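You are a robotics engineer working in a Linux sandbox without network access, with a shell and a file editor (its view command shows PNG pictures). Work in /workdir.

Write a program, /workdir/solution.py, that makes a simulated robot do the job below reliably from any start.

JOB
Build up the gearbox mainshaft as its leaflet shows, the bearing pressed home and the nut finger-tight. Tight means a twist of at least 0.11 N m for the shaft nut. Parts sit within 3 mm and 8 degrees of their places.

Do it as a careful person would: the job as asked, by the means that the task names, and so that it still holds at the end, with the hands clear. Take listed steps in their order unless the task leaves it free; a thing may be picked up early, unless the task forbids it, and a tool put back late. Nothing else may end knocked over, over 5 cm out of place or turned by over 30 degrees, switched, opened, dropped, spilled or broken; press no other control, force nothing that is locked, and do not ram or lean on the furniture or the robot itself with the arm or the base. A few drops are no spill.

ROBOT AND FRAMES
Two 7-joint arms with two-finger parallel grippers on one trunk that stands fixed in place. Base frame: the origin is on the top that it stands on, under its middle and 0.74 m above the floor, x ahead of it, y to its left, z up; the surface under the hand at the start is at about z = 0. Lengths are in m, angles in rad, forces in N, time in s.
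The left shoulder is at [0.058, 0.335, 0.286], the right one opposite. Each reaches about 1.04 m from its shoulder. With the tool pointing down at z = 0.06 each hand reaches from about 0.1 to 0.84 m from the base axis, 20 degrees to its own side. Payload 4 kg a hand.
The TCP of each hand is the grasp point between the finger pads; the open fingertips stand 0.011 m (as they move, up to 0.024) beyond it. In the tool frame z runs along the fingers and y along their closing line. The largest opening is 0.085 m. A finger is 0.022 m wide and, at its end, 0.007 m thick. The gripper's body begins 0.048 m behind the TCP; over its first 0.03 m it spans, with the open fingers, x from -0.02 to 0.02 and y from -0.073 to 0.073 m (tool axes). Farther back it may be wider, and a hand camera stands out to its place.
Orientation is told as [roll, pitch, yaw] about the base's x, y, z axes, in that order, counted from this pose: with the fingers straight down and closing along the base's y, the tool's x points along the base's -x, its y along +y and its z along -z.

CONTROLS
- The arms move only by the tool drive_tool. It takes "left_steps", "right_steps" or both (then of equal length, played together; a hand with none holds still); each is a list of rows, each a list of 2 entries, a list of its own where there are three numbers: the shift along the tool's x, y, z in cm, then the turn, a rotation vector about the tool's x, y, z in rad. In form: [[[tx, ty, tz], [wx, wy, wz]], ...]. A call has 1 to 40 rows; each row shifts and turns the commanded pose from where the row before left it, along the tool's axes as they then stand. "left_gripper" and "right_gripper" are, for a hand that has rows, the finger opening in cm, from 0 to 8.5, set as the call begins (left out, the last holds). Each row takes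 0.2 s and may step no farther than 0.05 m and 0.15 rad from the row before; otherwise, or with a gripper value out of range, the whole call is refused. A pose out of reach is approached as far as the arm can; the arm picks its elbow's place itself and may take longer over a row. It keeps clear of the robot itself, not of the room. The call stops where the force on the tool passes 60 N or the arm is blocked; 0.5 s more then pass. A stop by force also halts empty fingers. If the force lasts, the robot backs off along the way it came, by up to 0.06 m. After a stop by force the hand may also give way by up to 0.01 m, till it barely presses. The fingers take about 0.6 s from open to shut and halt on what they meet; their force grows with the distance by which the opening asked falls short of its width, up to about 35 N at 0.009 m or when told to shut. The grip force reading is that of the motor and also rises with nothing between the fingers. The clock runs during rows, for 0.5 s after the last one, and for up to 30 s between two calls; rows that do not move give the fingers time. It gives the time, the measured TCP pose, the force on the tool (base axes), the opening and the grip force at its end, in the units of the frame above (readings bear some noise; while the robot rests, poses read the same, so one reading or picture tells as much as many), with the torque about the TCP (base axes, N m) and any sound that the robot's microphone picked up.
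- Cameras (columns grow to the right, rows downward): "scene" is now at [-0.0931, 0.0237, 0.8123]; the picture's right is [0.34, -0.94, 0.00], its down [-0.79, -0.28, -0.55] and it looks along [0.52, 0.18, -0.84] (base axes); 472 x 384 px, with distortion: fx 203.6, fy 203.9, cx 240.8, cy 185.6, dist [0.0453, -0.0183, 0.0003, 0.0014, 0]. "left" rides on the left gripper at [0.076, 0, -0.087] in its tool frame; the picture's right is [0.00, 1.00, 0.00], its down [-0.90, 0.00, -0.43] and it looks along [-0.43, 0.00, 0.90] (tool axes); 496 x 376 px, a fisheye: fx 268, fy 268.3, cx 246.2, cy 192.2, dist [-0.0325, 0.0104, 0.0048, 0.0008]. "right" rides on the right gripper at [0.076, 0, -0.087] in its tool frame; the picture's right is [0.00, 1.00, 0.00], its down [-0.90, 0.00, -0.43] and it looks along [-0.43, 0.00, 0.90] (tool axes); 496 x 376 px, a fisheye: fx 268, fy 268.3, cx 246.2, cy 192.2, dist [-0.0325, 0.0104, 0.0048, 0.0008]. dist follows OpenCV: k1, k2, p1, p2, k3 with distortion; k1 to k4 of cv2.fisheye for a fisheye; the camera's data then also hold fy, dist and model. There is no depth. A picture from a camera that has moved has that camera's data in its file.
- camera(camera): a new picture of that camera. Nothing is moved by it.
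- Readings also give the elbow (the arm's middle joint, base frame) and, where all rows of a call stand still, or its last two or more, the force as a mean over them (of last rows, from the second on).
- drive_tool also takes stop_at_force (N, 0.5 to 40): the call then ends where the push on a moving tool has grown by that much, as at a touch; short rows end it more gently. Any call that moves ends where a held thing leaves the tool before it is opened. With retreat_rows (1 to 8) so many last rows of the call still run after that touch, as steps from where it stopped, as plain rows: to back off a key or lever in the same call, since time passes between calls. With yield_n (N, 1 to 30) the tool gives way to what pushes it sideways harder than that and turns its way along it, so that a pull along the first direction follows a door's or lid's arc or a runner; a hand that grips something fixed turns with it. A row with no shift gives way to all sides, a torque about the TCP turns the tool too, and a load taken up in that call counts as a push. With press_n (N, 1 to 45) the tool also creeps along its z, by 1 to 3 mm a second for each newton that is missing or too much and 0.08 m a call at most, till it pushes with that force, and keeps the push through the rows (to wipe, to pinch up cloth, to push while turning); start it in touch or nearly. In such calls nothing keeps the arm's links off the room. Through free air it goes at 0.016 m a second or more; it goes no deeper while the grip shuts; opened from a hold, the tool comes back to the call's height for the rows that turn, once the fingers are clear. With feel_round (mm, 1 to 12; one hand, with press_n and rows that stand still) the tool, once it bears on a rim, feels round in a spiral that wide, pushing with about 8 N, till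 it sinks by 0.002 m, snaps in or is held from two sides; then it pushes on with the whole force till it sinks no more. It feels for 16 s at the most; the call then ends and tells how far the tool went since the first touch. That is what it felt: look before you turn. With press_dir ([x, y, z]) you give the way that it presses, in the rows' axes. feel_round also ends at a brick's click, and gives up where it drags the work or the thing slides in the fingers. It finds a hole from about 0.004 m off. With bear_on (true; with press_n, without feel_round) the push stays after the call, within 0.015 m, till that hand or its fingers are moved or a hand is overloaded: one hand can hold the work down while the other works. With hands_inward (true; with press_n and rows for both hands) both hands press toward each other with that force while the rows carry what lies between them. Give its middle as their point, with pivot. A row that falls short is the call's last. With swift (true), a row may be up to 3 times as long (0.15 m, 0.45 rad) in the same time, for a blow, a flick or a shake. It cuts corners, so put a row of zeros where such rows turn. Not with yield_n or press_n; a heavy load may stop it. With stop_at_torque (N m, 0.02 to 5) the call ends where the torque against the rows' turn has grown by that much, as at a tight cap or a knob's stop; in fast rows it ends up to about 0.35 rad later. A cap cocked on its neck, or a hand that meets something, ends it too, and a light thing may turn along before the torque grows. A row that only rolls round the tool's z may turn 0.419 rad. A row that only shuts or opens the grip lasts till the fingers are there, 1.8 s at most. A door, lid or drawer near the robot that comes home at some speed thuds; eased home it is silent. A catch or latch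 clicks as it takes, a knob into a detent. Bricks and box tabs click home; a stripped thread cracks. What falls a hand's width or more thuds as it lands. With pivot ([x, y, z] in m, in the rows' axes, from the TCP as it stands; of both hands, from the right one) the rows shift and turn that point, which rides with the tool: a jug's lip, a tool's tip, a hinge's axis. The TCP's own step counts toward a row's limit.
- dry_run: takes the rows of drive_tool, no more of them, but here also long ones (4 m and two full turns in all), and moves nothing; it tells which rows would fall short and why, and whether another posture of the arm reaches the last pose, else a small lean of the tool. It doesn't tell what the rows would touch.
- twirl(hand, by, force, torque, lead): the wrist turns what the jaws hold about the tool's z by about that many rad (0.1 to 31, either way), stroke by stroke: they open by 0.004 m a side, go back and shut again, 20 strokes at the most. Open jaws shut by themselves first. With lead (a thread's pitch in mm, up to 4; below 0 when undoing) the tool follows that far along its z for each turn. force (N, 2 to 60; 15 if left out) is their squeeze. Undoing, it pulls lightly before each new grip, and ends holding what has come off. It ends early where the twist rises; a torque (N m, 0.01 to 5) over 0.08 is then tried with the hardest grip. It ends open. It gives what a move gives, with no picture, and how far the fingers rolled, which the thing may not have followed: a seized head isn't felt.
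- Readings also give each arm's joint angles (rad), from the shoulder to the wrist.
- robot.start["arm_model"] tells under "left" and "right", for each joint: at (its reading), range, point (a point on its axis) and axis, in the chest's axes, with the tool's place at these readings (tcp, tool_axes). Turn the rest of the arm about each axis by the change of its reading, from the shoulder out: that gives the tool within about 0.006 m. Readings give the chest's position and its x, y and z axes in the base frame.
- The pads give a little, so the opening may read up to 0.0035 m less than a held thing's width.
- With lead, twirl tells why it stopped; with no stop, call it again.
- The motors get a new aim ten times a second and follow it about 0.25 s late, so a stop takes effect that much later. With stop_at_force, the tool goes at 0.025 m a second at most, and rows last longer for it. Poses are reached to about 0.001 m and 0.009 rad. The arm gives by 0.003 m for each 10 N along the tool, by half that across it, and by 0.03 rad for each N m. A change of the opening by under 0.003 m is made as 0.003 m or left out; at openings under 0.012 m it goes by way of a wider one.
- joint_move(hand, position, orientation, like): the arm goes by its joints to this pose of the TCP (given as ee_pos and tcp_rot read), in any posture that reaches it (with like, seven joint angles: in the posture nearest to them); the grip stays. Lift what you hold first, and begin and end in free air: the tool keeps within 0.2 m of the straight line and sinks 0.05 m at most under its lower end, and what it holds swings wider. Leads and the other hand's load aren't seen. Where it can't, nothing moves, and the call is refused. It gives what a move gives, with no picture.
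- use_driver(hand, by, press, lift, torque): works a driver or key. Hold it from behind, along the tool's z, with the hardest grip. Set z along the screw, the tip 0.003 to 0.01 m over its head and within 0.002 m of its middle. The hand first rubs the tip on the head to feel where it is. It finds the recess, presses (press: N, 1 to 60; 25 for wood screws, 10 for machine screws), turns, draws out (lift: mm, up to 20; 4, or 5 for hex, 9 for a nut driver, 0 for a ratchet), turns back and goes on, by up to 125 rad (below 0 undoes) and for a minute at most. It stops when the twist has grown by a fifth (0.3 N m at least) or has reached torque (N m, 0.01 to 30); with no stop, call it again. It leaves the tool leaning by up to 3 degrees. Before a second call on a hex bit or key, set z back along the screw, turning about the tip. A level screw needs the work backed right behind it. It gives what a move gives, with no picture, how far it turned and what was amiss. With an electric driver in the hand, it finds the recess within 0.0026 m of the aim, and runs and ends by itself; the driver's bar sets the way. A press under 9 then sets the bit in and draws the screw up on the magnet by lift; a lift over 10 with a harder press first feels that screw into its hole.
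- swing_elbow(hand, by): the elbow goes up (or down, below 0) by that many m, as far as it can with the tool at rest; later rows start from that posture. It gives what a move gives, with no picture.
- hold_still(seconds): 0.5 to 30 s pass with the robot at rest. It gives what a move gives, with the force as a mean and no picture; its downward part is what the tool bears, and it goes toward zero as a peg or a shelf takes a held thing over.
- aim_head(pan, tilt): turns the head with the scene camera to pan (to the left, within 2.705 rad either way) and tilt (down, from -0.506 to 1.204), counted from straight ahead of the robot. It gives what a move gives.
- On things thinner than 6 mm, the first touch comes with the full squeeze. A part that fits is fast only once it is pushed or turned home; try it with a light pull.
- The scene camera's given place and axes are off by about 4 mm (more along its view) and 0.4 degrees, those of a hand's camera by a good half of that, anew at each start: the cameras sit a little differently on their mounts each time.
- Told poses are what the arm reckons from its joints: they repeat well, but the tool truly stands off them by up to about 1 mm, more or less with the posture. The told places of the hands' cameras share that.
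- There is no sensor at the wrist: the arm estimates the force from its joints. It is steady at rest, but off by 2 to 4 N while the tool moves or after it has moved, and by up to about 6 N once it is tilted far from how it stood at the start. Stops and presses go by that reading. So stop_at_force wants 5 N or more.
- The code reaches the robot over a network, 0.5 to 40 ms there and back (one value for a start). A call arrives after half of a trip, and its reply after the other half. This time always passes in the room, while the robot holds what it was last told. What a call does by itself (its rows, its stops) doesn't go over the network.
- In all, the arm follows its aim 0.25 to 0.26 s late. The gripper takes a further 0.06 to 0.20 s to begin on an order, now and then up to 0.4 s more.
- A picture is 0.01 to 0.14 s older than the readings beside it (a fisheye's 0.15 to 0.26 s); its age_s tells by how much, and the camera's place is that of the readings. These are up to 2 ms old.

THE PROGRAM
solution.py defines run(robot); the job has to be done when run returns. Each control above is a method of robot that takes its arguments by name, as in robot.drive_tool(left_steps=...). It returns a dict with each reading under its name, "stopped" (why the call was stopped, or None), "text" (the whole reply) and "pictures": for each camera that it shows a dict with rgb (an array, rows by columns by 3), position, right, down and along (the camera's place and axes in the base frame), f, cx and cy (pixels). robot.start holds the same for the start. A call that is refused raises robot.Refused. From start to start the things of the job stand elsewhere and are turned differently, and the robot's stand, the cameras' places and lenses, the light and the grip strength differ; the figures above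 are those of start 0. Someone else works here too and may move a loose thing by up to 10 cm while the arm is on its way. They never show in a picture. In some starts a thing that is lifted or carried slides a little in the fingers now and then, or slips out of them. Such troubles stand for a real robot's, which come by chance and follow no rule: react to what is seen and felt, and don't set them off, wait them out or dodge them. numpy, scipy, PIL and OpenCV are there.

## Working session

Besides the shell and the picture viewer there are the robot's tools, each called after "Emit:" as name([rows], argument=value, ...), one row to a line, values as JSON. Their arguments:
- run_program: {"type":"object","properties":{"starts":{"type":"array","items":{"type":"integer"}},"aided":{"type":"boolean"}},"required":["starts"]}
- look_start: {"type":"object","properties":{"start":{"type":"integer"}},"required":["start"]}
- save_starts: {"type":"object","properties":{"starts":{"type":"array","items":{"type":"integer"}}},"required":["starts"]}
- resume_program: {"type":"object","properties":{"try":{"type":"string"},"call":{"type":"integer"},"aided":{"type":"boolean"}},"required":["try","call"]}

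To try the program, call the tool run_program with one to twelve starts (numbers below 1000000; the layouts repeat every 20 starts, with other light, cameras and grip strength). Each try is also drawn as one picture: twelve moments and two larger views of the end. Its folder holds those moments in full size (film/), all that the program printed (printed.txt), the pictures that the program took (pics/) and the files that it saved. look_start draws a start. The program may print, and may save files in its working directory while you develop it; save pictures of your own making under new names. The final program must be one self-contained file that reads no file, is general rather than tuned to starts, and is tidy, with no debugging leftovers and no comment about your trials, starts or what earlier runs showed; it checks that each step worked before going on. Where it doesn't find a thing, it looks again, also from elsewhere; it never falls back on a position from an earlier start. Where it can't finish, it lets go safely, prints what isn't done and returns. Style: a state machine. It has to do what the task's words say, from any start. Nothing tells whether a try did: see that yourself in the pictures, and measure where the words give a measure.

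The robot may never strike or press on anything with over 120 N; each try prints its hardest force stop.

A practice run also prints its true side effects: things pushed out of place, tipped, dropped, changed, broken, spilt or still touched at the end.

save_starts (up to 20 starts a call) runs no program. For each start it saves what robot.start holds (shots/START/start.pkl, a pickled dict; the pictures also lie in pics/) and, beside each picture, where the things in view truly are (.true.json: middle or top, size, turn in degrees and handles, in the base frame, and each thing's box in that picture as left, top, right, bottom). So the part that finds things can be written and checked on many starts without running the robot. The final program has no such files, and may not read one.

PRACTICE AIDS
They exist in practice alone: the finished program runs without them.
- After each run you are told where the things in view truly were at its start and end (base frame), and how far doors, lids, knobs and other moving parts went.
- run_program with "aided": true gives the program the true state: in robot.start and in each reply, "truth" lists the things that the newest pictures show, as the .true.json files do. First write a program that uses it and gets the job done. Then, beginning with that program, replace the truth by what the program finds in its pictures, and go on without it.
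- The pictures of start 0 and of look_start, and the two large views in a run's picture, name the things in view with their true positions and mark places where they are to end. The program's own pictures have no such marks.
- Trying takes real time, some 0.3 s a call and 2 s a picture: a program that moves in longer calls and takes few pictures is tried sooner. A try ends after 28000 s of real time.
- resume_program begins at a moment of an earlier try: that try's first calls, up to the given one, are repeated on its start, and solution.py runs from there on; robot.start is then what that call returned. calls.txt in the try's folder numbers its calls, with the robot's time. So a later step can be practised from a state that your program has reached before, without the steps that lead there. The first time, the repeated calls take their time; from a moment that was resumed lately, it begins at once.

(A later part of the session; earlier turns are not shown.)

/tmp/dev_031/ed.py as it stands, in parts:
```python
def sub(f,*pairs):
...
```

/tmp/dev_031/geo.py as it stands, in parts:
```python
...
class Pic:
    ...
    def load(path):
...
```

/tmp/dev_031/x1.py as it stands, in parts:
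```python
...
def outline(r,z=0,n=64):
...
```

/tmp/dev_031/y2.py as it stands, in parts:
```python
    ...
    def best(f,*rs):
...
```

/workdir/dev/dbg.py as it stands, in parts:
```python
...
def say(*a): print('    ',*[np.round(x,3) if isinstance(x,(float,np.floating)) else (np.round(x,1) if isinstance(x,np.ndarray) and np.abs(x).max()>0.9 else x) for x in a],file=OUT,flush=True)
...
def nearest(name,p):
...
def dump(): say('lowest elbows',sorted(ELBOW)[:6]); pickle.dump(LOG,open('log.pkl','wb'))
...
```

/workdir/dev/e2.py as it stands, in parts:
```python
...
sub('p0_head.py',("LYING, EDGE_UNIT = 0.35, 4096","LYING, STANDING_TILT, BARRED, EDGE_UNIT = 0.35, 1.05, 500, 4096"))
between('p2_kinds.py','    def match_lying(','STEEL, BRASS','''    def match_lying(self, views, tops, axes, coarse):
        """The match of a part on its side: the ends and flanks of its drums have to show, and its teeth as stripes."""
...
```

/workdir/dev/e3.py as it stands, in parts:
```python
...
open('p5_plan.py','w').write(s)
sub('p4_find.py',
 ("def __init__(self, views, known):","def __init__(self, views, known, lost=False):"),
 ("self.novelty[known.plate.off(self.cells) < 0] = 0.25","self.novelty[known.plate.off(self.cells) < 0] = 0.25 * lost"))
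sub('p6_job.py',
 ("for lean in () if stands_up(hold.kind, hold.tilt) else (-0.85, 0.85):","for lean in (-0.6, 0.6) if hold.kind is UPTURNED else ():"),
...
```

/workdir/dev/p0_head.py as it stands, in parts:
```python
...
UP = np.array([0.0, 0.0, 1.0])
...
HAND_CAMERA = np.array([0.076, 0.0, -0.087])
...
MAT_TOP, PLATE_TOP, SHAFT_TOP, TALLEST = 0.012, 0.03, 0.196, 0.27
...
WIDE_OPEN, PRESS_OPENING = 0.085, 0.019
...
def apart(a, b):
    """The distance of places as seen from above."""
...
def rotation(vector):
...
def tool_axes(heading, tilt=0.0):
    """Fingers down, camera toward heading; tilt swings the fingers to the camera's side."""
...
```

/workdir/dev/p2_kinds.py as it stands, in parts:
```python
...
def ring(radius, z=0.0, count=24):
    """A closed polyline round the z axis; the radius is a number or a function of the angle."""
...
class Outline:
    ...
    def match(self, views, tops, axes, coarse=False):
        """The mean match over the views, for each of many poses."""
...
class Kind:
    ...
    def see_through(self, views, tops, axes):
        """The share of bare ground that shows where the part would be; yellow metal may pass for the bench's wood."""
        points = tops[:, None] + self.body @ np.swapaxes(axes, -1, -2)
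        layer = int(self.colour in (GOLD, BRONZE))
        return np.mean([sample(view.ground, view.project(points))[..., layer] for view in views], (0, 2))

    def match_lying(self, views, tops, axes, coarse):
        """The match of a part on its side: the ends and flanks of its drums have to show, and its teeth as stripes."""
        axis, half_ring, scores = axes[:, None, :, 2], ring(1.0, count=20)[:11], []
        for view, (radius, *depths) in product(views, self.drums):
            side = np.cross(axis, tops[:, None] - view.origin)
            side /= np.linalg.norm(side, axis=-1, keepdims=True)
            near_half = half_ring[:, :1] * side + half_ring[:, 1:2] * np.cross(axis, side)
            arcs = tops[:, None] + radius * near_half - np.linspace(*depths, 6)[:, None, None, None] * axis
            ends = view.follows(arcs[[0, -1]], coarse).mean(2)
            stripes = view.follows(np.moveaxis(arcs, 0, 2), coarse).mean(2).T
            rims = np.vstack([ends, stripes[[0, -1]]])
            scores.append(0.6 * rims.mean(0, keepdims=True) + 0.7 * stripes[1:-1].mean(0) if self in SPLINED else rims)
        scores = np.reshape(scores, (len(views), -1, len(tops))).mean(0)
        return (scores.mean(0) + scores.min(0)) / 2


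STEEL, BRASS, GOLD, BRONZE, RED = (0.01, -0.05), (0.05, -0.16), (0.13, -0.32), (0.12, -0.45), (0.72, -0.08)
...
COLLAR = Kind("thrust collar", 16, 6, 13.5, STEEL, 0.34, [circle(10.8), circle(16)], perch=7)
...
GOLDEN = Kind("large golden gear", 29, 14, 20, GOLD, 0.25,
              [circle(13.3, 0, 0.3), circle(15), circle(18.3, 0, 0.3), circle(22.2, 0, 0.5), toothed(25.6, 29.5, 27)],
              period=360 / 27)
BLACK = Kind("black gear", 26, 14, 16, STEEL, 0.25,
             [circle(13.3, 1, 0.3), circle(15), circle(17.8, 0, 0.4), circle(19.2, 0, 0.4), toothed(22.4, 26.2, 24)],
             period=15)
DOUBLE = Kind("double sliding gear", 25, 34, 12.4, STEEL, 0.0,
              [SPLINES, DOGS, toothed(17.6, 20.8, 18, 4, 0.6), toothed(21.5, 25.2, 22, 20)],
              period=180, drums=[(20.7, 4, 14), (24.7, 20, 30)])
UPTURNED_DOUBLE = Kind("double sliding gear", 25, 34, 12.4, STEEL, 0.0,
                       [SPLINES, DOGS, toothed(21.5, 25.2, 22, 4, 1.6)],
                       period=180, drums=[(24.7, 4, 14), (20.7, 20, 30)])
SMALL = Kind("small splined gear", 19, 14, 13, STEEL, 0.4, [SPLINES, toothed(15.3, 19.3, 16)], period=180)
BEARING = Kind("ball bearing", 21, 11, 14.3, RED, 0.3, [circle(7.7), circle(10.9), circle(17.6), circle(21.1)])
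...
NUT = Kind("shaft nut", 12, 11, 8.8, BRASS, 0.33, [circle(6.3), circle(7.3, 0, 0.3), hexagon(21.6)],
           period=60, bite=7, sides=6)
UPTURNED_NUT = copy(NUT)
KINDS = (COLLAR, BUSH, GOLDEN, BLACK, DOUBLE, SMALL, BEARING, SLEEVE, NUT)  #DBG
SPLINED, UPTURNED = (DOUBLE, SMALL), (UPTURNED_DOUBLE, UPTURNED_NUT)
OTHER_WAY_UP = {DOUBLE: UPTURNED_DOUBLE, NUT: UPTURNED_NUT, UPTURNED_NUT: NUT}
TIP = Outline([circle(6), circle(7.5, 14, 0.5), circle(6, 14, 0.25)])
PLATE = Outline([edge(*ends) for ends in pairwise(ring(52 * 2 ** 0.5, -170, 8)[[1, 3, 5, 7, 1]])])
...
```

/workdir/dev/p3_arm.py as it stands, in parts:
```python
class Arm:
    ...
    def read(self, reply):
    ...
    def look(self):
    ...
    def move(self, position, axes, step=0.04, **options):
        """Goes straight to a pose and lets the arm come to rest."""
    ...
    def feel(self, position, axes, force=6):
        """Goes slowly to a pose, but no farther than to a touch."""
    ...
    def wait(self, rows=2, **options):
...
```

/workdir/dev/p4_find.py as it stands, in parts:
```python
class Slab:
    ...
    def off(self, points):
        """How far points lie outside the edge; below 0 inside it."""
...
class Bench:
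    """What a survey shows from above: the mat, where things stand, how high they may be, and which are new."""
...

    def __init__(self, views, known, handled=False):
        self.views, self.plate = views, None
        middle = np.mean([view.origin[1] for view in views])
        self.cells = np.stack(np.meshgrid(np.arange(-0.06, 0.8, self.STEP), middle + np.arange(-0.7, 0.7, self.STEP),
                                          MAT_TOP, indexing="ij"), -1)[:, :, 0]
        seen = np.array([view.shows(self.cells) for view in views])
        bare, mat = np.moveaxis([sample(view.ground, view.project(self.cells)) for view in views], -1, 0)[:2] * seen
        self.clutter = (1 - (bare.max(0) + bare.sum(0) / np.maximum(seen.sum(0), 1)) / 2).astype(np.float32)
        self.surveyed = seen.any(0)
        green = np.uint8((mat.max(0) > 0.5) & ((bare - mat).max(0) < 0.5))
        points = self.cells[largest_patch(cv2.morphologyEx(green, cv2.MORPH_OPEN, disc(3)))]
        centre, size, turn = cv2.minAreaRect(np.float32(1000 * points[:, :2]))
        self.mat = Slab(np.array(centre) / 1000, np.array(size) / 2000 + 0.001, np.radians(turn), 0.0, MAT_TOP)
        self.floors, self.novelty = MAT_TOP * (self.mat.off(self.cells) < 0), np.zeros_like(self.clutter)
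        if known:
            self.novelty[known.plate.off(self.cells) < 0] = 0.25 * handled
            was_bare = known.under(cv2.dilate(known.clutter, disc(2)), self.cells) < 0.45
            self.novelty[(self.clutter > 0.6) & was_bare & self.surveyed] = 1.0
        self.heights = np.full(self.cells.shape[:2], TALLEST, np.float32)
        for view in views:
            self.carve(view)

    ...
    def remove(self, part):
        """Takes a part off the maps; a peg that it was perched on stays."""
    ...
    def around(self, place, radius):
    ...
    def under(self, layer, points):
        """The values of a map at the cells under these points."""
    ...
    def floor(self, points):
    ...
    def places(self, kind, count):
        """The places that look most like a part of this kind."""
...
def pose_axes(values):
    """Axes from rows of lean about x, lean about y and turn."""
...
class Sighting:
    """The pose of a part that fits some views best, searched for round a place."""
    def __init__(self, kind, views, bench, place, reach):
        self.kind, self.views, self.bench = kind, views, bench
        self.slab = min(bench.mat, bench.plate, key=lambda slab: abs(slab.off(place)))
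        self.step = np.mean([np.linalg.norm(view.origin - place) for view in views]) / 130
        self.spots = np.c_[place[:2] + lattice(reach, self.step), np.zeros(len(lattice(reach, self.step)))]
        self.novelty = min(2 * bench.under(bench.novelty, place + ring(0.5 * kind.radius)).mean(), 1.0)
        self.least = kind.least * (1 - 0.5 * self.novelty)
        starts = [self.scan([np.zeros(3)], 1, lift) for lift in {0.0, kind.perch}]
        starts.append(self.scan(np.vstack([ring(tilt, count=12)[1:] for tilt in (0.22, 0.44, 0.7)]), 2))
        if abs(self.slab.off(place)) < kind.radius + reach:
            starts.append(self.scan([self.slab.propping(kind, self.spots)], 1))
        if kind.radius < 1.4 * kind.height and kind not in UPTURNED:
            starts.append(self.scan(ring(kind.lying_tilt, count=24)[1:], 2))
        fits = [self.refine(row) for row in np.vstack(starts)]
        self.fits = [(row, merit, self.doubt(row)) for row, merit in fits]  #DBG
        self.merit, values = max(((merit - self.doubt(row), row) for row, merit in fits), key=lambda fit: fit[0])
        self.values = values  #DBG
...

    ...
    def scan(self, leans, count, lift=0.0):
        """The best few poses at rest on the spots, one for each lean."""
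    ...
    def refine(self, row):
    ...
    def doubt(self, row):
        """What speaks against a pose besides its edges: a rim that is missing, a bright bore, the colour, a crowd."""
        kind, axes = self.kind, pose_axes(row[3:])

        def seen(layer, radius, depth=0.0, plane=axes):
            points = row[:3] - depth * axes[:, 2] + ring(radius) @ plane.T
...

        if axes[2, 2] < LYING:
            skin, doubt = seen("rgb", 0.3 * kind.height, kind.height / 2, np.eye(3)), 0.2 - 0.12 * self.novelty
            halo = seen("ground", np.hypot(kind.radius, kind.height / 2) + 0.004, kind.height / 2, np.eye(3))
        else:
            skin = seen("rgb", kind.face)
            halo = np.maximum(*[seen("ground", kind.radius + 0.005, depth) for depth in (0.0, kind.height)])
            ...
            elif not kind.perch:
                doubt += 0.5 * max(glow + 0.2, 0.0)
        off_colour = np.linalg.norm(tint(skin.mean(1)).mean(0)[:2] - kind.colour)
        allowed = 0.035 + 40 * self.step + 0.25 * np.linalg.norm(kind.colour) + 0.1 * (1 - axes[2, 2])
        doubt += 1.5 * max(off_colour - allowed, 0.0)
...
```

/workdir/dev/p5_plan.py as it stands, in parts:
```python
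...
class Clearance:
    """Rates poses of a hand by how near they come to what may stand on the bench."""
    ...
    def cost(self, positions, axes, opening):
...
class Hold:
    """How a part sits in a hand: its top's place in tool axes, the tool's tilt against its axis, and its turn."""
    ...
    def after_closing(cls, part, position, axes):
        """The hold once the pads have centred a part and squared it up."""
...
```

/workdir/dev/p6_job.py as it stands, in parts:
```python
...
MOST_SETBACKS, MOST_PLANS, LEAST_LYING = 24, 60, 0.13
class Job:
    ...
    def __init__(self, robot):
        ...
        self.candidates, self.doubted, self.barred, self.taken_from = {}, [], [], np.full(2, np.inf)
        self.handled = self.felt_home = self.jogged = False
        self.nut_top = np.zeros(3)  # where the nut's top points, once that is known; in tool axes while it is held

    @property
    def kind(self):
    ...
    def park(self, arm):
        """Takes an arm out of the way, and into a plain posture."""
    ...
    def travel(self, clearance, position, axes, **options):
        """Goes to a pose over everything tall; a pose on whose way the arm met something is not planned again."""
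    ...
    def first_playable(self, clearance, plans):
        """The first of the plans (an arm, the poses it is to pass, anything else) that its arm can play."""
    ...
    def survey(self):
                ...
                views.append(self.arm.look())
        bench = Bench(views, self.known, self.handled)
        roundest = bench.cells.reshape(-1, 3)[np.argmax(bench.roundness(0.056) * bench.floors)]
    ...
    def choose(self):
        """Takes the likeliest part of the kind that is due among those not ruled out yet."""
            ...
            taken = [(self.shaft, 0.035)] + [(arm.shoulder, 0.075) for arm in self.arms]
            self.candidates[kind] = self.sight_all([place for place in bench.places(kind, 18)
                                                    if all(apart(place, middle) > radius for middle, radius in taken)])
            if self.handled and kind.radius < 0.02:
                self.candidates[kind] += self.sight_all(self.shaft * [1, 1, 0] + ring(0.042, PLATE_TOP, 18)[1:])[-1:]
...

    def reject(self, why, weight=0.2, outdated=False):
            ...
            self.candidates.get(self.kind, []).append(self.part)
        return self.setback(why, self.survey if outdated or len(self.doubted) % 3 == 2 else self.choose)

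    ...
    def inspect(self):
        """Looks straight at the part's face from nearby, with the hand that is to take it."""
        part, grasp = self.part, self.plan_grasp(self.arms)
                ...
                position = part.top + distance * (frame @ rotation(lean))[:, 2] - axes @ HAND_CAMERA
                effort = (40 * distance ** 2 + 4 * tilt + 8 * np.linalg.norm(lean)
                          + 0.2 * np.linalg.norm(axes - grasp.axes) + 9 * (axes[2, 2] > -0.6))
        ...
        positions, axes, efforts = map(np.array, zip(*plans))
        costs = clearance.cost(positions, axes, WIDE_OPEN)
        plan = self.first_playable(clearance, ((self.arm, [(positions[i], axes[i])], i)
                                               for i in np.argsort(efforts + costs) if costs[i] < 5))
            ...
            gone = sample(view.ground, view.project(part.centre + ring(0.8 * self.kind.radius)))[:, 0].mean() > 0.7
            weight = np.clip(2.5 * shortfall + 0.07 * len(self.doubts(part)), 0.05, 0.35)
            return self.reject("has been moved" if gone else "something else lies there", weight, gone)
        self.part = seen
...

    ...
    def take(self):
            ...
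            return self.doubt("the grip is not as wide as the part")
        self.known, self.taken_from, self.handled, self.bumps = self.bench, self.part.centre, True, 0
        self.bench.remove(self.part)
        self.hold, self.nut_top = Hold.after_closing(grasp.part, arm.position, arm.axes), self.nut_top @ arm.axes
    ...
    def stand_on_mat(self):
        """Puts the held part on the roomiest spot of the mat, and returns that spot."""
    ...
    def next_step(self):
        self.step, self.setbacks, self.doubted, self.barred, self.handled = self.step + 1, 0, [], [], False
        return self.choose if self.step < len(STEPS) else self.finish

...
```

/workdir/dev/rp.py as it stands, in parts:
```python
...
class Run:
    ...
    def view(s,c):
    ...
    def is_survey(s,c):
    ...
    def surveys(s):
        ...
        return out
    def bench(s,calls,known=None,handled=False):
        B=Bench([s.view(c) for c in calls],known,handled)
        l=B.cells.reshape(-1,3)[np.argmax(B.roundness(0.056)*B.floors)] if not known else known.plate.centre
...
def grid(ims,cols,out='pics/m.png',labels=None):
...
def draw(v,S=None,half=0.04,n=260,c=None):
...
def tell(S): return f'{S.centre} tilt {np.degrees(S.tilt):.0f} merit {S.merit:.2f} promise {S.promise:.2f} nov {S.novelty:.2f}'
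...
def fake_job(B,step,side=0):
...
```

```bash
cd /workdir/dev; cat > /tmp/e1.py <<'EOF'
from ed import *
sub('p2_kinds.py',("int(self.colour in (GOLD, BRONZE))","int(self.colour in (BRASS, GOLD, BRONZE))"))
sub('p4_find.py',
 ("def __init__(self, views, known, handled=False):","def __init__(self, views, known):"),
 ("= 0.25 * handled","= 0.25"),
 ("        if kind.radius < 1.4 * kind.height and kind not in UPTURNED:\n","        if (kind.radius < 1.4 * kind.height or self.novelty > 0.4) and kind not in UPTURNED:\n"),
 ("        kind, axes = self.kind, pose_axes(row[3:])\n\n        def seen","        kind, axes, colour = self.kind, pose_axes(row[3:]), self.kind.colour\n\n        def seen"),
 ("kind.height / 2, np.eye(3))\n        else:\n","kind.height / 2, np.eye(3))\n            colour = STEEL if kind is BEARING else colour\n        else:\n"),
 ("[:2] - kind.colour)","[:2] - colour)"),
 ("0.25 * np.linalg.norm(kind.colour)","0.25 * np.linalg.norm(colour)"),
)
sub('p6_job.py',
 ("        self.handled = self.felt_home = self.jogged = False\n",
  "        self.felt_home = self.jogged = False\n        self.astray = []  # a kind for each time that one was taken and did not end on the shaft\n        self.looked_from = []\n"),
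 ("Bench(views, self.known, self.handled)","Bench(views, self.known if self.kind in self.astray else None)"),
 ("bench.places(kind, 18)","bench.places(kind, 24 + len(self.doubted))"),
 ("if self.handled and kind.radius < 0.02:","if kind in self.astray and kind.radius < 0.022:"),
 ("self.survey if outdated or len(self.doubted) % 3 == 2 else self.choose)","self.survey if outdated or len(self.doubted) % 3 == 2 else self.choose, 0.6)"),
 ('''"""Looks straight at the part's face from nearby, with the hand that is to take it."""''',
  '''"""Looks at the part's face from nearby, with the hand that is to take it; if again, then from elsewhere."""'''),
 ("effort = (40 * distance ** 2","effort = (80 * distance ** 2"),
 ("        costs = clearance.cost(positions, axes, WIDE_OPEN)\n        plan = self.first_playable(clearance, ((self.arm, [(positions[i], axes[i])], i)",
  "        for origin in self.looked_from:\n            efforts += 3 * (apart(positions + axes @ HAND_CAMERA, origin) < 0.025)\n        costs = clearance.cost(positions, axes, WIDE_OPEN)\n        plan = self.first_playable(clearance, ((self.arm, [(positions[i], axes[i])], i)"),
 ("0.05, 0.35)\n","0.05, 0.25)\n            self.looked_from.append(view.origin)\n"),
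 ("        self.known, self.taken_from, self.handled, self.bumps = self.bench, self.part.centre, True, 0\n",
  "        self.known, self.taken_from, self.bumps = self.bench, self.part.centre, 0\n        self.astray.append(self.kind)\n"),
 ("        self.step, self.setbacks, self.doubted, self.barred, self.handled = self.step + 1, 0, [], [], False\n",
  "        self.astray.remove(self.kind)\n        self.step, self.setbacks, self.doubted, self.looked_from, self.barred = self.step + 1, 0, [], [], []\n"),
)
sub('rp.py',("known=None,handled=False","known=None"),("known,handled)","known)"))
EOF
PYTHONPATH=. python3 /tmp/e1.py; grep -n "places(kind" -B3 -A3 p6_job.py; grep -n "def set_down" -A12 p6_job.py; cat t_drop.py
cat > r6.py <<'EOF'
from rp import *
R=Run('050_start322'); SV=R.surveys(); true=np.array([0.324,0.019,0.051]); ims=[]; lab=[]
B0=R.bench(SV[2])
for calls in SV[3:6]:
    B=R.bench(calls,B0); J=fake_job(B,10); J.astray=[BEARING]; J.choose()
    for s in [J.part]+J.candidates[BEARING][::-1][:4]: print('  ',tell(s),'err',round(1000*np.linalg.norm(s.centre-true)))
    print()
for c in (538,571,805,735,841):
    v=R.view(c); s=Sighting(BEARING,[v],B,true,0.012); print(c,v.origin,tell(s),s.axes[:,2],s.least); ims.append(draw(v,s)); lab.append(str(c))
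grid(ims,5,labels=lab)
EOF
export OMP_NUM_THREADS=1; time python3 r6.py
```

```text
172-        kind, bench = self.kind, self.bench
173-        if kind not in self.candidates:
174-            taken = [(self.shaft, 0.035)] + [(arm.shoulder, 0.075) for arm in self.arms]
175:            self.candidates[kind] = self.sight_all([place for place in bench.places(kind, 24 + len(self.doubted))
176-                                                    if all(apart(place, middle) > radius for middle, radius in taken)])
177-            if kind in self.astray and kind.radius < 0.022:
178-                self.candidates[kind] += self.sight_all(self.shaft * [1, 1, 0] + ring(0.042, PLATE_TOP, 18)[1:])[-1:]
361:    def set_down(self):
362-        """Stands the held part on the mat, where it can be taken squarely."""
363-        spot = self.stand_on_mat()
364-        if spot is None:
365-            return self.recover if self.slipped() else self.setback("could not be set down", self.set_down, 5)
366-        self.bench.novelty[self.bench.around(spot, 0.03)] = 1.0
367-        self.part, self.setbacks = self.part.stood_at(spot), self.setbacks + 1
368-        return self.inspect if self.setbacks <= MOST_SETBACKS else self.give_up
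369-
370-    def stand_on_mat(self):
371-        """Puts the held part on the roomiest spot of the mat, and returns that spot."""
372-        arm, hold, bench, kind = self.arm, self.hold, self.bench, self.kind
373-        clearance = Clearance(bench, self.shaft)

class Odd(Job):
    """Lets parts go at a random point of the carry."""
    done = set()
    def travel(self, clearance, position, axes, **options):
        rnd = np.random.default_rng(int(1e6 * abs(self.arm.position[0])) + self.step)
        if not self.hold or self.step in self.done: return super().travel(clearance, position, axes, **options)
        self.done.add(self.step)
        if rnd.random() > 0.6: return super().travel(clearance, position, axes, **options)
        poses = clearance.route(self.arm, position, axes)
        self.arm.drive(poses[:rnd.integers(2, len(poses) + 1)])
        self.arm.wait(3, opening=self.kind.opening); self.arm.wait(opening=0.0)
        say('DROPPED at', self.arm.position); self.drop = self.kind.name
        return False

    def setback(self, why, state, weight=1):
        if time.time() - T0 > 2400: raise SystemExit('too long')
        say("SETBACK", why); self.setbacks += weight
        return state if self.setbacks <= MOST_SETBACKS else self.give_up

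    def next_step(self):
        if self.setbacks: print(self.step, self.kind.name[:9], 'x', self.setbacks, end='; ')
        return super().next_step()


def run(robot):
    try:
        Odd(robot).run()
    finally:
        dump()
   [0.326 0.018 0.055] tilt 91 merit 0.11 promise 0.30 nov 0.48 err 4
   [ 0.335 -0.029  0.048] tilt 90 merit -0.07 promise 0.13 nov 0.50 err 49
   [0.402 0.033 0.049] tilt 93 merit -0.08 promise 0.12 nov 0.50 err 79
   [0.408 0.055 0.05 ] tilt 90 merit -0.33 promise -0.15 nov 0.44 err 91
   [ 0.396 -0.041  0.049] tilt 52 merit -0.36 promise -0.20 nov 0.40 err 94

   [0.325 0.016 0.05 ] tilt 90 merit 0.02 promise 0.20 nov 0.44 err 3
   [ 0.335 -0.029  0.051] tilt 85 merit -0.13 promise 0.07 nov 0.50 err 49
   [0.4   0.035 0.052] tilt 90 merit -0.19 promise 0.01 nov 0.50 err 78
   [ 0.375 -0.035  0.05 ] tilt 90 merit -0.21 promise -0.01 nov 0.50 err 74
   [ 0.398 -0.029  0.049] tilt 58 merit -0.46 promise -0.30 nov 0.40 err 88

   [0.325 0.018 0.055] tilt 90 merit 0.15 promise 0.35 nov 0.48 err 5
   [0.393 0.041 0.052] tilt 90 merit 0.02 promise 0.22 nov 0.50 err 73
   [ 0.335 -0.028  0.049] tilt 90 merit -0.10 promise 0.10 nov 0.50 err 48
   [ 0.4   -0.028  0.051] tilt 83 merit -0.14 promise 0.06 nov 0.50 err 89
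   [ 0.423 -0.336  0.013] tilt 18 merit -0.18 promise -0.18 nov 0.00 err 370

538 [0.274 0.005 0.187] [0.316 0.02  0.049] tilt 51 merit 0.24 promise 0.39 nov 0.36 [ 0.77  -0.093  0.631] 0.246
571 [0.272 0.024 0.184] [0.316 0.017 0.049] tilt 49 merit 0.24 promise 0.38 nov 0.36 [ 0.753 -0.001  0.658] 0.246
805 [ 0.266 -0.025  0.189] [0.316 0.018 0.049] tilt 52 merit 0.25 promise 0.39 nov 0.36 [ 0.754 -0.226  0.618] 0.246
735 [ 0.167 -0.024  0.168] [0.323 0.017 0.05 ] tilt 55 merit 0.29 promise 0.43 nov 0.36 [-0.819 -0.026  0.573] 0.246
841 [0.17  0.027 0.167] [0.333 0.018 0.036] tilt 0 merit 0.27 promise 0.41 nov 0.36 [0. 0. 1.] 0.246
real	1m10.701s
user	1m7.346s
sys	0m1.121s
```

View /workdir/pics/m.png

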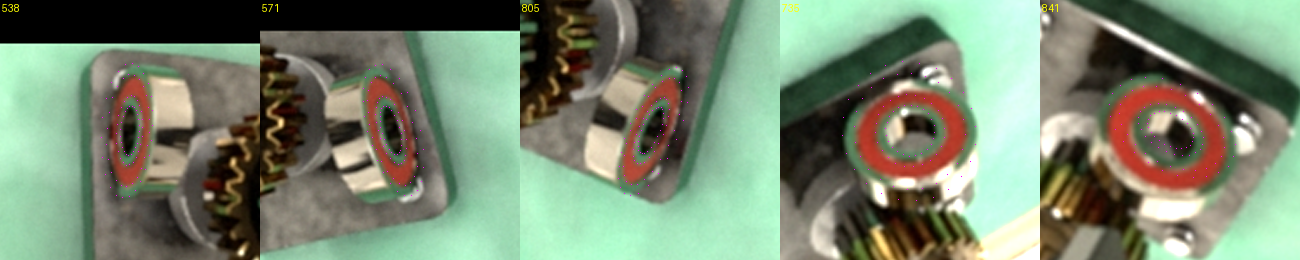

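```bash
cd /workdir/dev; sed -i 's/or self.novelty > 0.4) and kind/or self.novelty > 0.2) and kind/' p4_find.py; cat > r7.py <<'EOF'
from rp import *
import os
R=Run('050_start322'); SV=R.surveys(); true=np.array([0.324,0.019,0.051]); ims=[]; lab=[]
if not os.path.exists('/tmp/b322.pkl'):
    B0=R.bench(SV[2]); B=R.bench(SV[3],B0); B.views=[]; pickle.dump(B,open('/tmp/b322.pkl','wb'))
B=pickle.load(open('/tmp/b322.pkl','rb'))
for c in (538,571,805,735,841):
    v=R.view(c); s=Sighting(BEARING,[v],B,true,0.012); print(c,v.origin,tell(s),s.axes[:,2],s.least); ims.append(draw(v,s)); lab.append(str(c))
    for row in s.scan(ring(s.kind.lying_tilt,count=24)[1:],2):
        r,m=s.refine(row); print('     lying',r[:3]-0.0055*pose_axes(r[3:])[:,2],pose_axes(r[3:])[:,2],round(m,2),round(s.doubt(r),2),'face',s.kind.outline.match([v],r[None,:3],pose_axes(r[3:])).round(2),'see',s.kind.see_through([v],r[None,:3],pose_axes(r[None,3:])).round(2))
grid(ims,5,labels=lab)
EOF
export OMP_NUM_THREADS=1; time python3 r7.py
```

```text
538 [0.274 0.005 0.187] [0.316 0.02  0.049] tilt 51 merit 0.24 promise 0.39 nov 0.36 [ 0.77  -0.093  0.631] 0.246
     lying [0.327 0.02  0.05 ] [1.    0.019 0.004] 0.47 0.35 face [0.12] see [0.]
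     lying [0.327 0.02  0.05 ] [-1.    -0.021 -0.001] 0.47 0.35 face [0.44] see [0.]
571 [0.272 0.024 0.184] [0.316 0.017 0.049] tilt 49 merit 0.24 promise 0.38 nov 0.36 [ 0.753 -0.001  0.658] 0.246
     lying [0.327 0.018 0.05 ] [0.999 0.005 0.043] 0.43 0.36 face [0.13] see [0.]
     lying [0.328 0.018 0.049] [-0.997  0.011 -0.075] 0.45 0.36 face [0.37] see [0.]
805 [ 0.266 -0.025  0.189] [0.316 0.018 0.049] tilt 52 merit 0.25 promise 0.39 nov 0.36 [ 0.754 -0.226  0.618] 0.246
     lying [0.324 0.017 0.052] [-1.     0.011 -0.001] 0.52 0.34 face [0.49] see [0.]
     lying [0.324 0.017 0.052] [ 1.    -0.011  0.   ] 0.52 0.34 face [0.14] see [0.]
735 [ 0.167 -0.024  0.168] [0.325 0.018 0.048] tilt 46 merit 0.28 promise 0.43 nov 0.36 [-0.716 -0.069  0.695] 0.246
     lying [0.326 0.017 0.052] [ 0.997 -0.061  0.057] 0.62 0.37 face [0.13] see [0.]
     lying [0.326 0.017 0.052] [-0.997  0.058 -0.052] 0.62 0.37 face [0.59] see [0.]
841 [0.17  0.027 0.167] [0.333 0.018 0.036] tilt 0 merit 0.27 promise 0.41 nov 0.36 [0. 0. 1.] 0.246
     lying [0.329 0.019 0.051] [ 0.999  0.01  -0.032] 0.49 0.41 face [0.16] see [0.]
     lying [0.328 0.019 0.052] [-1.    -0.012  0.023] 0.49 0.41 face [0.51] see [0.]
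real	0m17.599s
user	0m17.190s
sys	0m0.573s
```

```bash
cd /workdir/dev; cat t_mix.py
```

```text
_options = grasp_options
MODE = {'lay': True}
def grasp_options(part):
    o = _options(part)
    if MODE['lay'] and not part.lying and part.kind is not UPTURNED:
        return [x for x in o if abs(Hold.after_closing(part, x[0], x[1]).tilt - 1.0) < 0.05] or o
    return o


class Odd(Job):
    """Lays parts on their sides, then sees whether they are recovered."""
    def __init__(self, robot):
        super().__init__(robot)
        self.rnd = np.random.default_rng(int(abs(robot.start['pictures']['scene']['f'] * 1e4)) % 100000)
        self.todo = [1, 1, 4, int(self.rnd.choice([11, 8, 12]))]; self.step = 12; MODE['lay'] = False; self.nut_top = -UP; self.nut_test = True

    def setback(self, why, state, weight=1):
        if time.time() - T0 > 1700: raise SystemExit('too long')
        say("SETBACK", why); self.setbacks += weight; print(why[:14], end='|')
        return state if self.setbacks <= MOST_SETBACKS else self.give_up

    def tighten(self):
        twirl = self.arm.twirl
        def stop(angle): raise KeyError
        self.arm.twirl = stop
        try: return super().tighten()
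        except KeyError:
            print('THREAD TAKES', true_nut(self.arm), nearest('shaft nut', self.arm.position)['tilt']); self.nut_test = False
            self.arm.move(*self.over_shaft(0.24, self.heading), 0.004); self.nut_top = np.zeros(3)
            return self.aim
        finally: self.arm.twirl = twirl

    def plan_grasp(self, arms, steadiness=0.15):
        if MODE.get('ends') and self.part.lying: self.bumps = -2
        return super().plan_grasp(arms, steadiness)

    def aim(self):
        if self.nut_test: return super().aim()
        print('RECOVERED', self.kind.name, self.setbacks); spot = self.stand_on_mat(); MODE['lay'] = True
        if not self.todo: return self.finish
        same = self.todo[0] == self.step
        self.step, self.setbacks, self.doubted, self.handled = self.todo.pop(0), 0, [], False
        if spot is not None:
            near = self.bench.around(spot, self.part.kind.radius); self.bench.clutter[near] = 1; self.bench.heights[near] = 0.05
        if same and spot is not None:
            self.part = self.part.stood_at(spot); return self.inspect
        return self.choose

    def set_down(self):
        arm, hold = self.arm, self.hold
        if hold.kind.sides == 2: MODE['ends'] = False; print('BY ENDS', end='|')
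        if not MODE['lay'] or abs(hold.tilt - 1.0) > 0.1 or hold.kind is UPTURNED or self.part.lying: return super().set_down()
        cl = Clearance(self.bench, self.shaft); plans = []; plate = self.kind is not DOUBLE and len(self.todo) % 3 == 0
        for _ in range(600):
            spot = self.mat + np.r_[self.rnd.uniform(-0.16, 0.16), self.rnd.uniform(-0.3, 0.3), 0]; spot[2] = self.bench.floor(spot + ring(0.03)).max()
            if plate: a = self.rnd.integers(4) * np.pi / 2 + self.rnd.uniform(-0.25, 0.25); spot = np.r_[self.shaft[:2] + 0.039 * np.array([np.cos(a), np.sin(a)]), PLATE_TOP]
            elif self.bench.under(cl.maps[..., 0], spot + np.vstack([ring(0.01), ring(hold.kind.radius + 0.004)])).max() > 0 or np.linalg.norm((spot - arm.shoulder)[:2]) < 0.15: continue
            ax = tool_axes(self.rnd.uniform(0, 6.28), hold.tilt - hold.kind.lying_tilt)
            p = spot + (hold.kind.radius + 0.001) * UP - ax @ (hold.top + hold.foot) / 2
            if cl.cost(p[None], ax[None], hold.kind.opening)[0] < (25 if plate else 4): plans.append((arm, [(p + 0.04 * UP, ax), (p, ax)]))
        plan = self.first_playable(cl, plans)
        if not plan: return super().set_down()
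        self.travel(cl, *plan[1][0]); arm.feel(*plan[1][1])
        arm.wait(4, opening=hold.kind.opening); self.hold = None; MODE['lay'] = False; MODE['ends'] = not plate; self.setbacks = 0; self.doubted = []
        arm.move(arm.position - 0.07 * arm.axes[:, 2], arm.axes, 0.015)
        arm.look(); t = nearest(self.kind.name, arm.position)
        print('THROWN', self.kind.name, t and (t['centre'], t['tilt'])); say('THROWN', t and (t['centre'], t['tilt']))
        return self.survey

    def finish(self):
        self.park(self.arm); print('test over')


def run(robot):
    try:
        Odd(robot).run()
    finally:
        dump()
```

```bash
cd /workdir/dev; cat > /tmp/e2.py <<'EOF'
from ed import *
sub('p4_find.py',
 ("        if (kind.radius < 1.4 * kind.height or self.novelty > 0.2) and kind not in UPTURNED:\n",
  "        if kind not in (COLLAR, *UPTURNED) and (kind not in DISCS or self.novelty > 0.2):\n"),
 ("self.novelty[known.plate.off(self.cells) < 0] = 0.25","self.novelty[known.plate.off(self.cells) < 0.005] = 0.25"),
 ("            skin, doubt = seen(\"rgb\", 0.3 * kind.height, kind.height / 2, np.eye(3)), 0.2 - 0.12 * self.novelty\n",
  "            skin = seen(\"rgb\", 0.3 * kind.height, kind.height / 2, np.eye(3))\n            doubt = (0.02 if kind in DISCS else 0.2) - 0.12 * self.novelty\n"),
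)
sub('p2_kinds.py',
 ("SPLINED, UPTURNED = (DOUBLE, SMALL), (UPTURNED_DOUBLE, UPTURNED_NUT)\n",
  "SPLINED, UPTURNED = (DOUBLE, SMALL), (UPTURNED_DOUBLE, UPTURNED_NUT)\nGEARS, DISCS = (GOLDEN, DOUBLE, BLACK, SMALL), (GOLDEN, BLACK, BEARING)\n"),
 ("if self in SPLINED else rims)","if self in GEARS else rims)"),
)
EOF
PYTHONPATH=. python3 /tmp/e2.py; rm /tmp/b322.pkl; export OMP_NUM_THREADS=1; python3 r7.py | grep -v lying
cat > t_rim.py <<'EOF'

_options = grasp_options
MODE = {'lay': True}
def grasp_options(part):
    o = _options(part)
    if MODE['lay'] and not part.lying:
        return [x for x in o if abs(Hold.after_closing(part, x[0], x[1]).tilt - 1.0) < 0.05] or o
    return o


class Odd(Job):
    """Stands discs on their rims, then sees whether they are recovered."""
    def __init__(self, robot):
        super().__init__(robot)
        self.rnd = np.random.default_rng(int(abs(robot.start['pictures']['scene']['f'] * 1e4)) % 100000)
        self.todo = [7, 2]; self.step = 10

    def setback(self, why, state, weight=1):
        if time.time() - T0 > 900: raise SystemExit('too long')
        say("SETBACK", why); self.setbacks += 3 * weight; print(why[:14], end='|')
        return state if self.setbacks <= MOST_SETBACKS else self.aim

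    def aim(self):
        print('RECOVERED' if self.hold else 'LOST', self.kind.name, self.setbacks); spot = self.hold and self.stand_on_mat(); MODE['lay'] = True
        if not self.todo: return self.finish
        self.step, self.setbacks, self.doubted, self.looked_from = self.todo.pop(0), 0, [], []
        if spot is not None:
            near = self.bench.around(spot, self.part.kind.radius); self.bench.clutter[near] = 1; self.bench.heights[near] = 0.05
        return self.choose

    def set_down(self):
        arm, hold = self.arm, self.hold
        if hold.kind.sides == 2: print('BY ENDS', end='|')
        if not MODE['lay'] or abs(hold.tilt - 1.0) > 0.1 or self.part.lying: return super().set_down()
        cl = Clearance(self.bench, self.shaft); plans = []; plate = self.kind is BEARING and self.rnd.random() < 0.5
        for _ in range(600):
            spot = self.mat + np.r_[self.rnd.uniform(-0.16, 0.16), self.rnd.uniform(-0.3, 0.3), 0]; spot[2] = self.bench.floor(spot + ring(0.03)).max()
            a = self.rnd.uniform(0, 6.28)
            if plate: a = self.rnd.integers(4) * np.pi / 2 + self.rnd.uniform(-0.15, 0.15); spot = np.r_[self.shaft[:2] + 0.041 * np.array([np.cos(a), np.sin(a)]), PLATE_TOP]
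            elif self.bench.under(cl.maps[..., 0], spot + np.vstack([ring(0.01), ring(hold.kind.radius + 0.004)])).max() > 0 or np.linalg.norm((spot - arm.shoulder)[:2]) < 0.15: continue
            ax = tool_axes(a + np.pi * self.rnd.integers(2), hold.tilt - hold.kind.lying_tilt)
            p = spot + (hold.kind.radius + 0.001) * UP - ax @ (hold.top + hold.foot) / 2
            if cl.cost(p[None], ax[None], hold.kind.opening)[0] < (25 if plate else 4): plans.append((arm, [(p + 0.04 * UP, ax), (p, ax)]))
        plan = self.first_playable(cl, plans)
        if not plan: return super().set_down()
        self.travel(cl, *plan[1][0]); arm.feel(plan[1][1][0] - 0.003 * UP, plan[1][1][1])
        arm.wait(4, opening=hold.kind.opening); self.hold = None; MODE['lay'] = False; self.setbacks = 0; self.doubted = []
        arm.move(arm.position - 0.07 * arm.axes[:, 2], arm.axes, 0.015)
        arm.look(); t = nearest(self.kind.name, arm.position)
        print('THROWN', self.kind.name, t and (t['centre'], t['tilt'])); say('THROWN', t and (t['centre'], t['tilt']))
        return self.survey

    def finish(self):
        self.park(self.arm); print('test over')


def run(robot):
    try:
        Odd(robot).run()
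    finally:
        dump()
EOF
./build.sh t_rim.py
```

```text
538 [0.274 0.005 0.187] [0.327 0.02  0.05 ] tilt 90 merit 0.32 promise 0.52 nov 0.50 [1.    0.019 0.004] 0.22500001
571 [0.272 0.024 0.184] [0.328 0.018 0.049] tilt 94 merit 0.28 promise 0.48 nov 0.50 [-0.997  0.011 -0.075] 0.22500001
805 [ 0.266 -0.025  0.189] [0.324 0.017 0.052] tilt 90 merit 0.38 promise 0.58 nov 0.50 [ 1.    -0.011  0.   ] 0.22500001
735 [ 0.167 -0.024  0.168] [0.326 0.017 0.052] tilt 93 merit 0.45 promise 0.65 nov 0.50 [-0.997  0.058 -0.052] 0.22500001
841 [0.17  0.027 0.167] [0.328 0.019 0.052] tilt 89 merit 0.28 promise 0.48 nov 0.50 [-1.    -0.012  0.023] 0.22500001
1675 ../solution.py
```

Emit:
run_program(starts=[322,321], aided=true)

```text
start 322: the program ran to its end; ended at 568 s after 347 calls; force stops 0; side effects: none; picture: runs/051_start322/film.png
truly, at the start (base frame, m): thrust collar middle [0.385, 0.229, 0.015], turned -98.0 degrees; bronze bush middle [0.511, -0.203, 0.008], turned -94.0 degrees; large golden gear middle [0.354, 0.137, 0.019], turned -69.0 degrees; thrust collar middle [0.46, 0.173, 0.022], turned -90.0 degrees; double sliding gear middle [0.287, -0.192, 0.029], turned 77.0 degrees; thrust collar middle [0.361, -0.222, 0.015], turned -69.0 degrees; bronze bush middle [0.47, -0.07, 0.02], turned 97.0 degrees; black gear middle [0.384, -0.125, 0.019], turned -128.0 degrees; small splined gear middle [0.52, 0.115, 0.007], turned -9.0 degrees; thrust collar middle [0.46, -0.235, 0.022], turned -90.0 degrees; seal sleeve middle [0.268, 0.149, 0.017], turned -53.0 degrees; ball bearing middle [0.11, 0.052, 0.006], turned 126.0 degrees; shaft nut middle [0.484, 0.046, 0.018], turned -50.0 degrees; gearbox mainshaft middle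 [0.365, 0.0, 0.104], turned -90.0 degrees; burnt armature middle [0.44, -0.354, 0.06], turned -90.0 degrees; spark plug middle [0.487, 0.342, 0.048], turned -90.0 degrees
truly, at the end (base frame, m): thrust collar middle [0.396, 0.232, 0.015], turned -107.0 degrees; bronze bush middle [0.511, -0.203, 0.008], turned -94.0 degrees; large golden gear middle [0.372, 0.151, 0.019], turned 133.0 degrees; thrust collar middle [0.46, 0.173, 0.022], turned -90.0 degrees; double sliding gear middle [0.287, -0.193, 0.029], turned 76.0 degrees; thrust collar middle [0.361, -0.222, 0.015], turned -69.0 degrees; bronze bush middle [0.47, -0.07, 0.02], turned 97.0 degrees; black gear middle [0.356, -0.121, 0.019], turned -45.0 degrees; small splined gear middle [0.52, 0.115, 0.007], turned -9.0 degrees; thrust collar middle [0.46, -0.235, 0.022], turned -90.0 degrees; seal sleeve middle [0.268, 0.149, 0.017], turned -53.0 degrees; ball bearing middle [0.277, -0.104, 0.018], turned 61.0 degrees; shaft nut middle [0.484, 0.046, 0.018], turned -50.0 degrees; starter case middle [0.355, -0.585, 0.071], turned -90.0 degrees; new armature middle [0.44, -0.426, 0.06], turned -90.0 degrees; brush plate middle [0.295, -0.455, 0.006], turned -90.0 degrees
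THROWN ball bearing ([0.365, 0.043, 0.051], 90)
RECOVERED ball bearing 1
THROWN black gear ([0.315, 0.21, 0.037], 90)
slipped out of|RECOVERED black gear 4
THROWN large golden gear ([0.343, 0.177, 0.041], 90)
RECOVERED large golden gear 1
test over

start 321: the program ran to its end; ended at 570 s after 327 calls; force stops 0; side effects: none; picture: runs/051_start321/film.png
truly, at the start (base frame, m): thrust collar middle [0.36, 0.485, 0.022], turned -90.0 degrees; bronze bush middle [0.149, 0.363, 0.02], turned 39.0 degrees; large golden gear middle [0.25, 0.41, 0.019], turned -118.0 degrees; thrust collar middle [0.36, 0.423, 0.022], turned -90.0 degrees; double sliding gear middle [0.094, 0.43, 0.02], turned -2.0 degrees; thrust collar middle [0.308, 0.122, 0.015], turned -119.0 degrees; bronze bush middle [0.126, 0.183, 0.02], turned 77.0 degrees; black gear middle [0.159, 0.073, 0.019], turned 131.0 degrees; small splined gear middle [0.279, 0.057, 0.019], turned 155.0 degrees; thrust collar middle [0.36, 0.015, 0.022], turned -90.0 degrees; seal sleeve middle [0.336, 0.34, 0.017], turned 161.0 degrees; ball bearing middle [0.145, 0.292, 0.018], turned -167.0 degrees; shaft nut middle [0.533, 0.027, 0.006], turned -117.0 degrees; spark plug middle [0.387, 0.592, 0.048], turned -90.0 degrees; dowel pin middle [0.387, 0.63, 0.021], turned -90.0 degrees; dowel pin middle [0.387, 0.668, 0.021], turned -90.0 degrees
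truly, at the end (base frame, m): 
THROWN ball bearing ([0.227, 0.039, 0.033], 90)
RECOVERED ball bearing 1
THROWN black gear ([0.159, 0.055, 0.038], 90)
RECOVERED black gear 1
THROWN large golden gear ([0.313, 0.531, 0.029], 90)
RECOVERED large golden gear 1
test over
```

```bash
cd /workdir/dev; cat > r8.py <<'EOF'
from rp import *
R=Run('050_start321'); SV=R.surveys(); B=R.bench(SV[1]); ims=[]; lab=[]
for c in R.calls:
    if c>=570 and not R.is_survey(c):
        v=R.view(c); P,T=v.tool; best=None
        for tilt in (0.0,0.25,0.5):
            ray=T@rotation([0,-tilt,0])@UP; p=v.origin+ray*(0.015-v.origin[2])/ray[2]
            s=Sighting(NUT,[v],B,p,0.012)
            if not best or s.merit>best.merit: best=s
        print(c,tell(best)); ims.append(draw(v,best,0.04,170)); lab.append(f'{c} {best.merit:.2f}')
grid(ims,8,labels=lab)
EOF
export OMP_NUM_THREADS=1; time python3 r8.py | cut -c1-70
```

```text
573 [0.301 0.206 0.044] tilt 57 merit 0.07 promise 0.07 nov 0.00
577 [0.534 0.028 0.005] tilt 0 merit 0.33 promise 0.33 nov 0.00
604 [ 0.012 -0.05   0.014] tilt 59 merit 0.17 promise 0.17 nov 0.00
630 [0.045 0.033 0.013] tilt 53 merit 0.18 promise 0.18 nov 0.00
635 [0.255 0.636 0.011] tilt 41 merit 0.23 promise 0.23 nov 0.00
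639 [0.315 0.641 0.012] tilt 36 merit 0.19 promise 0.19 nov 0.00
663 [ 0.329 -0.08   0.005] tilt 0 merit 0.07 promise 0.07 nov 0.00
685 [0.193 0.636 0.011] tilt 34 merit 0.32 promise 0.32 nov 0.00
692 [0.315 0.641 0.011] tilt 29 merit 0.33 promise 0.33 nov 0.00
719 [0.316 0.694 0.01 ] tilt 29 merit 0.26 promise 0.19 nov 0.00
724 [0.359 0.015 0.025] tilt 91 merit 0.02 promise 0.02 nov 0.00
728 [0.392 0.569 0.012] tilt 40 merit 0.23 promise 0.23 nov 0.00
755 [0.361 0.076 0.025] tilt 90 merit 0.05 promise 0.05 nov 0.00
759 [ 0.19  -0.028  0.018] tilt 52 merit 0.20 promise 0.20 nov 0.00
786 [ 0.331 -0.075  0.009] tilt 17 merit 0.11 promise 0.11 nov 0.00
807 [0.316 0.64  0.01 ] tilt 30 merit 0.31 promise 0.31 nov 0.00
831 [0.195 0.69  0.01 ] tilt 28 merit 0.30 promise 0.24 nov 0.00
839 [0.59  0.613 0.013] tilt 67 merit 0.17 promise 0.03 nov 0.00
863 [ 0.315 -0.198  0.006] tilt 0 merit 0.06 promise -0.02 nov 0.00
884 [0.476 0.709 0.013] tilt 44 merit 0.22 promise 0.11 nov 0.00
906 [0.315 0.64  0.01 ] tilt 29 merit 0.31 promise 0.31 nov 0.00
910 [0.362 0.425 0.025] tilt 91 merit 0.05 promise 0.05 nov 0.00
935 [0.256 0.694 0.011] tilt 39 merit 0.26 promise 0.19 nov 0.00
940 [ 0.366 -0.191  0.005] tilt 0 merit 0.16 promise 0.09 nov 0.00
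real	0m41.927s
user	0m40.197s
sys	0m0.575s
```

View /workdir/pics/m.png

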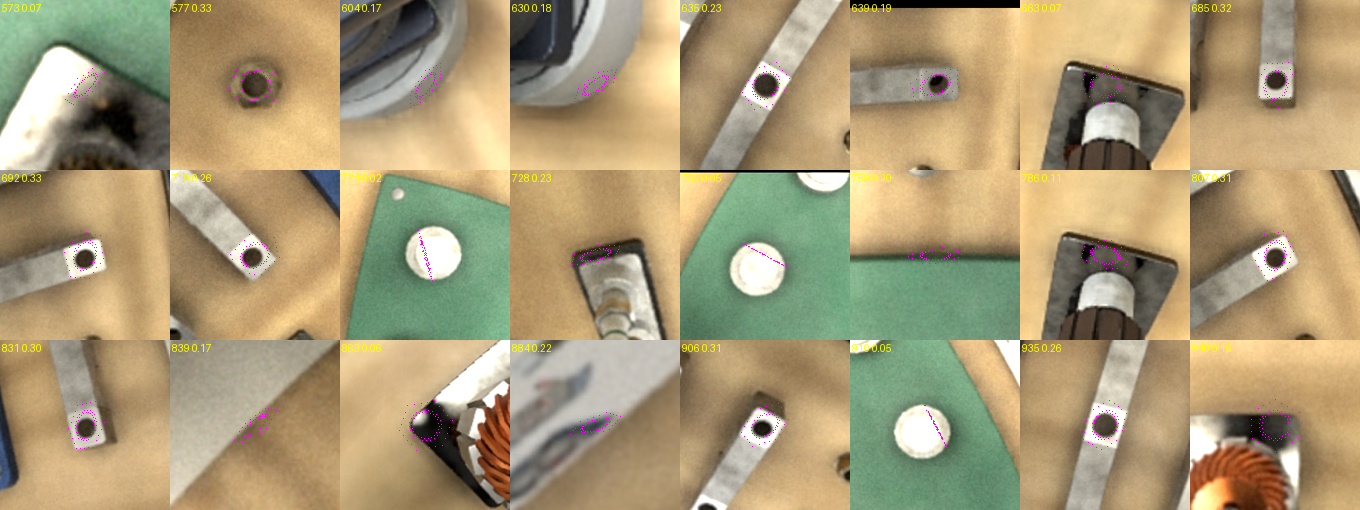

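```bash
cd /workdir/dev; grep -n "unpropped" p4_find.py; python3 - <<'EOF'
import re,glob,collections,numpy as np
# true tilts of parts at a first look (no drop before in that step), with merit
rows=[]
for f in sorted(glob.glob('/workdir/runs/0[2345]*/debug.txt')):
    L=open(f).read().split('\n'); kind=state=None; taken=False; step=None
    for i,l in enumerate(L):
        m=re.match(r'\[(\d+) ([a-z ]+)\] (\w+)',l)
        if m:
            if m[1]!=step: taken=False
            step,kind,state=m[1],m[2],m[3]
            if state=='take': taken=True
        if 'look merit' in l and state=='inspect':
            m=re.search(r'merit (\S+) \[(.*?)\] tilt (\d+) err \[(.*?)\] true tilt (\S+)',l)
            if not m: continue
            err=np.linalg.norm([float(x) for x in m[4].split()]); t=float(m[5]); t=min(t,180-t)
            if err<6 and 5<t<65: rows.append((kind,taken,float(m[1]),int(t)))
for k in sorted({r[:2] for r in rows}): print(k,sorted((r[2],r[3]) for r in rows if r[:2]==k)[:12], sum(r[:2]==k for r in rows))
EOF
```

```text
28:    def unpropped(self, kind, tops, axis):
244:            misfit += np.clip(20 * (self.slab.unpropped(kind, tops, axis) - 0.0015), 0.0, 0.07)
('ball bearing', False) [(0.44, 23), (0.57, 20), (0.6, 32), (0.61, 20), (0.62, 32), (0.63, 32), (0.64, 25), (0.67, 27), (0.74, 27)] 9
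('ball bearing', True) [(0.55, 12)] 1
('black gear', False) [(0.3, 17), (0.48, 17), (0.54, 15), (0.54, 17), (0.55, 17), (0.59, 15), (0.61, 15), (0.63, 15), (0.63, 17)] 9
('black gear', True) [(0.49, 25), (0.57, 16), (0.58, 7)] 3
('bronze bush', False) [(0.34, 52), (0.53, 30), (0.55, 30), (0.58, 30), (0.63, 30)] 5
('bronze bush', True) [(0.52, 15), (0.52, 16), (0.52, 17), (0.52, 17), (0.53, 17), (0.53, 18), (0.56, 15), (0.56, 16), (0.56, 16), (0.57, 15), (0.58, 15), (0.58, 16)] 14
('double sliding gear', False) [(-0.01, 15), (0.04, 13), (0.06, 26), (0.07, 13), (0.08, 26), (0.09, 26), (0.11, 13), (0.15, 13), (0.18, 15), (0.18, 15), (0.2, 14), (0.22, 14)] 25
('double sliding gear', True) [(-0.03, 31), (0.05, 31), (0.28, 31), (0.3, 12), (0.32, 36), (0.37, 13), (0.51, 33)] 7
('large golden gear', False) [(0.45, 17), (0.46, 17), (0.5, 13), (0.5, 17), (0.55, 11), (0.65, 13)] 6
('seal sleeve', False) [(0.42, 45), (0.56, 44)] 2
('seal sleeve', True) [(0.33, 15), (0.44, 15), (0.49, 15), (0.52, 15), (0.52, 15)] 5
('shaft nut', True) [(0.5, 9)] 1
('small splined gear', False) [(0.69, 23), (0.69, 23), (0.7, 23)] 3
('small splined gear', True) [(0.75, 12)] 1
('thrust collar', True) [(0.51, 38), (0.59, 45), (0.65, 38), (0.66, 14)] 4
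```

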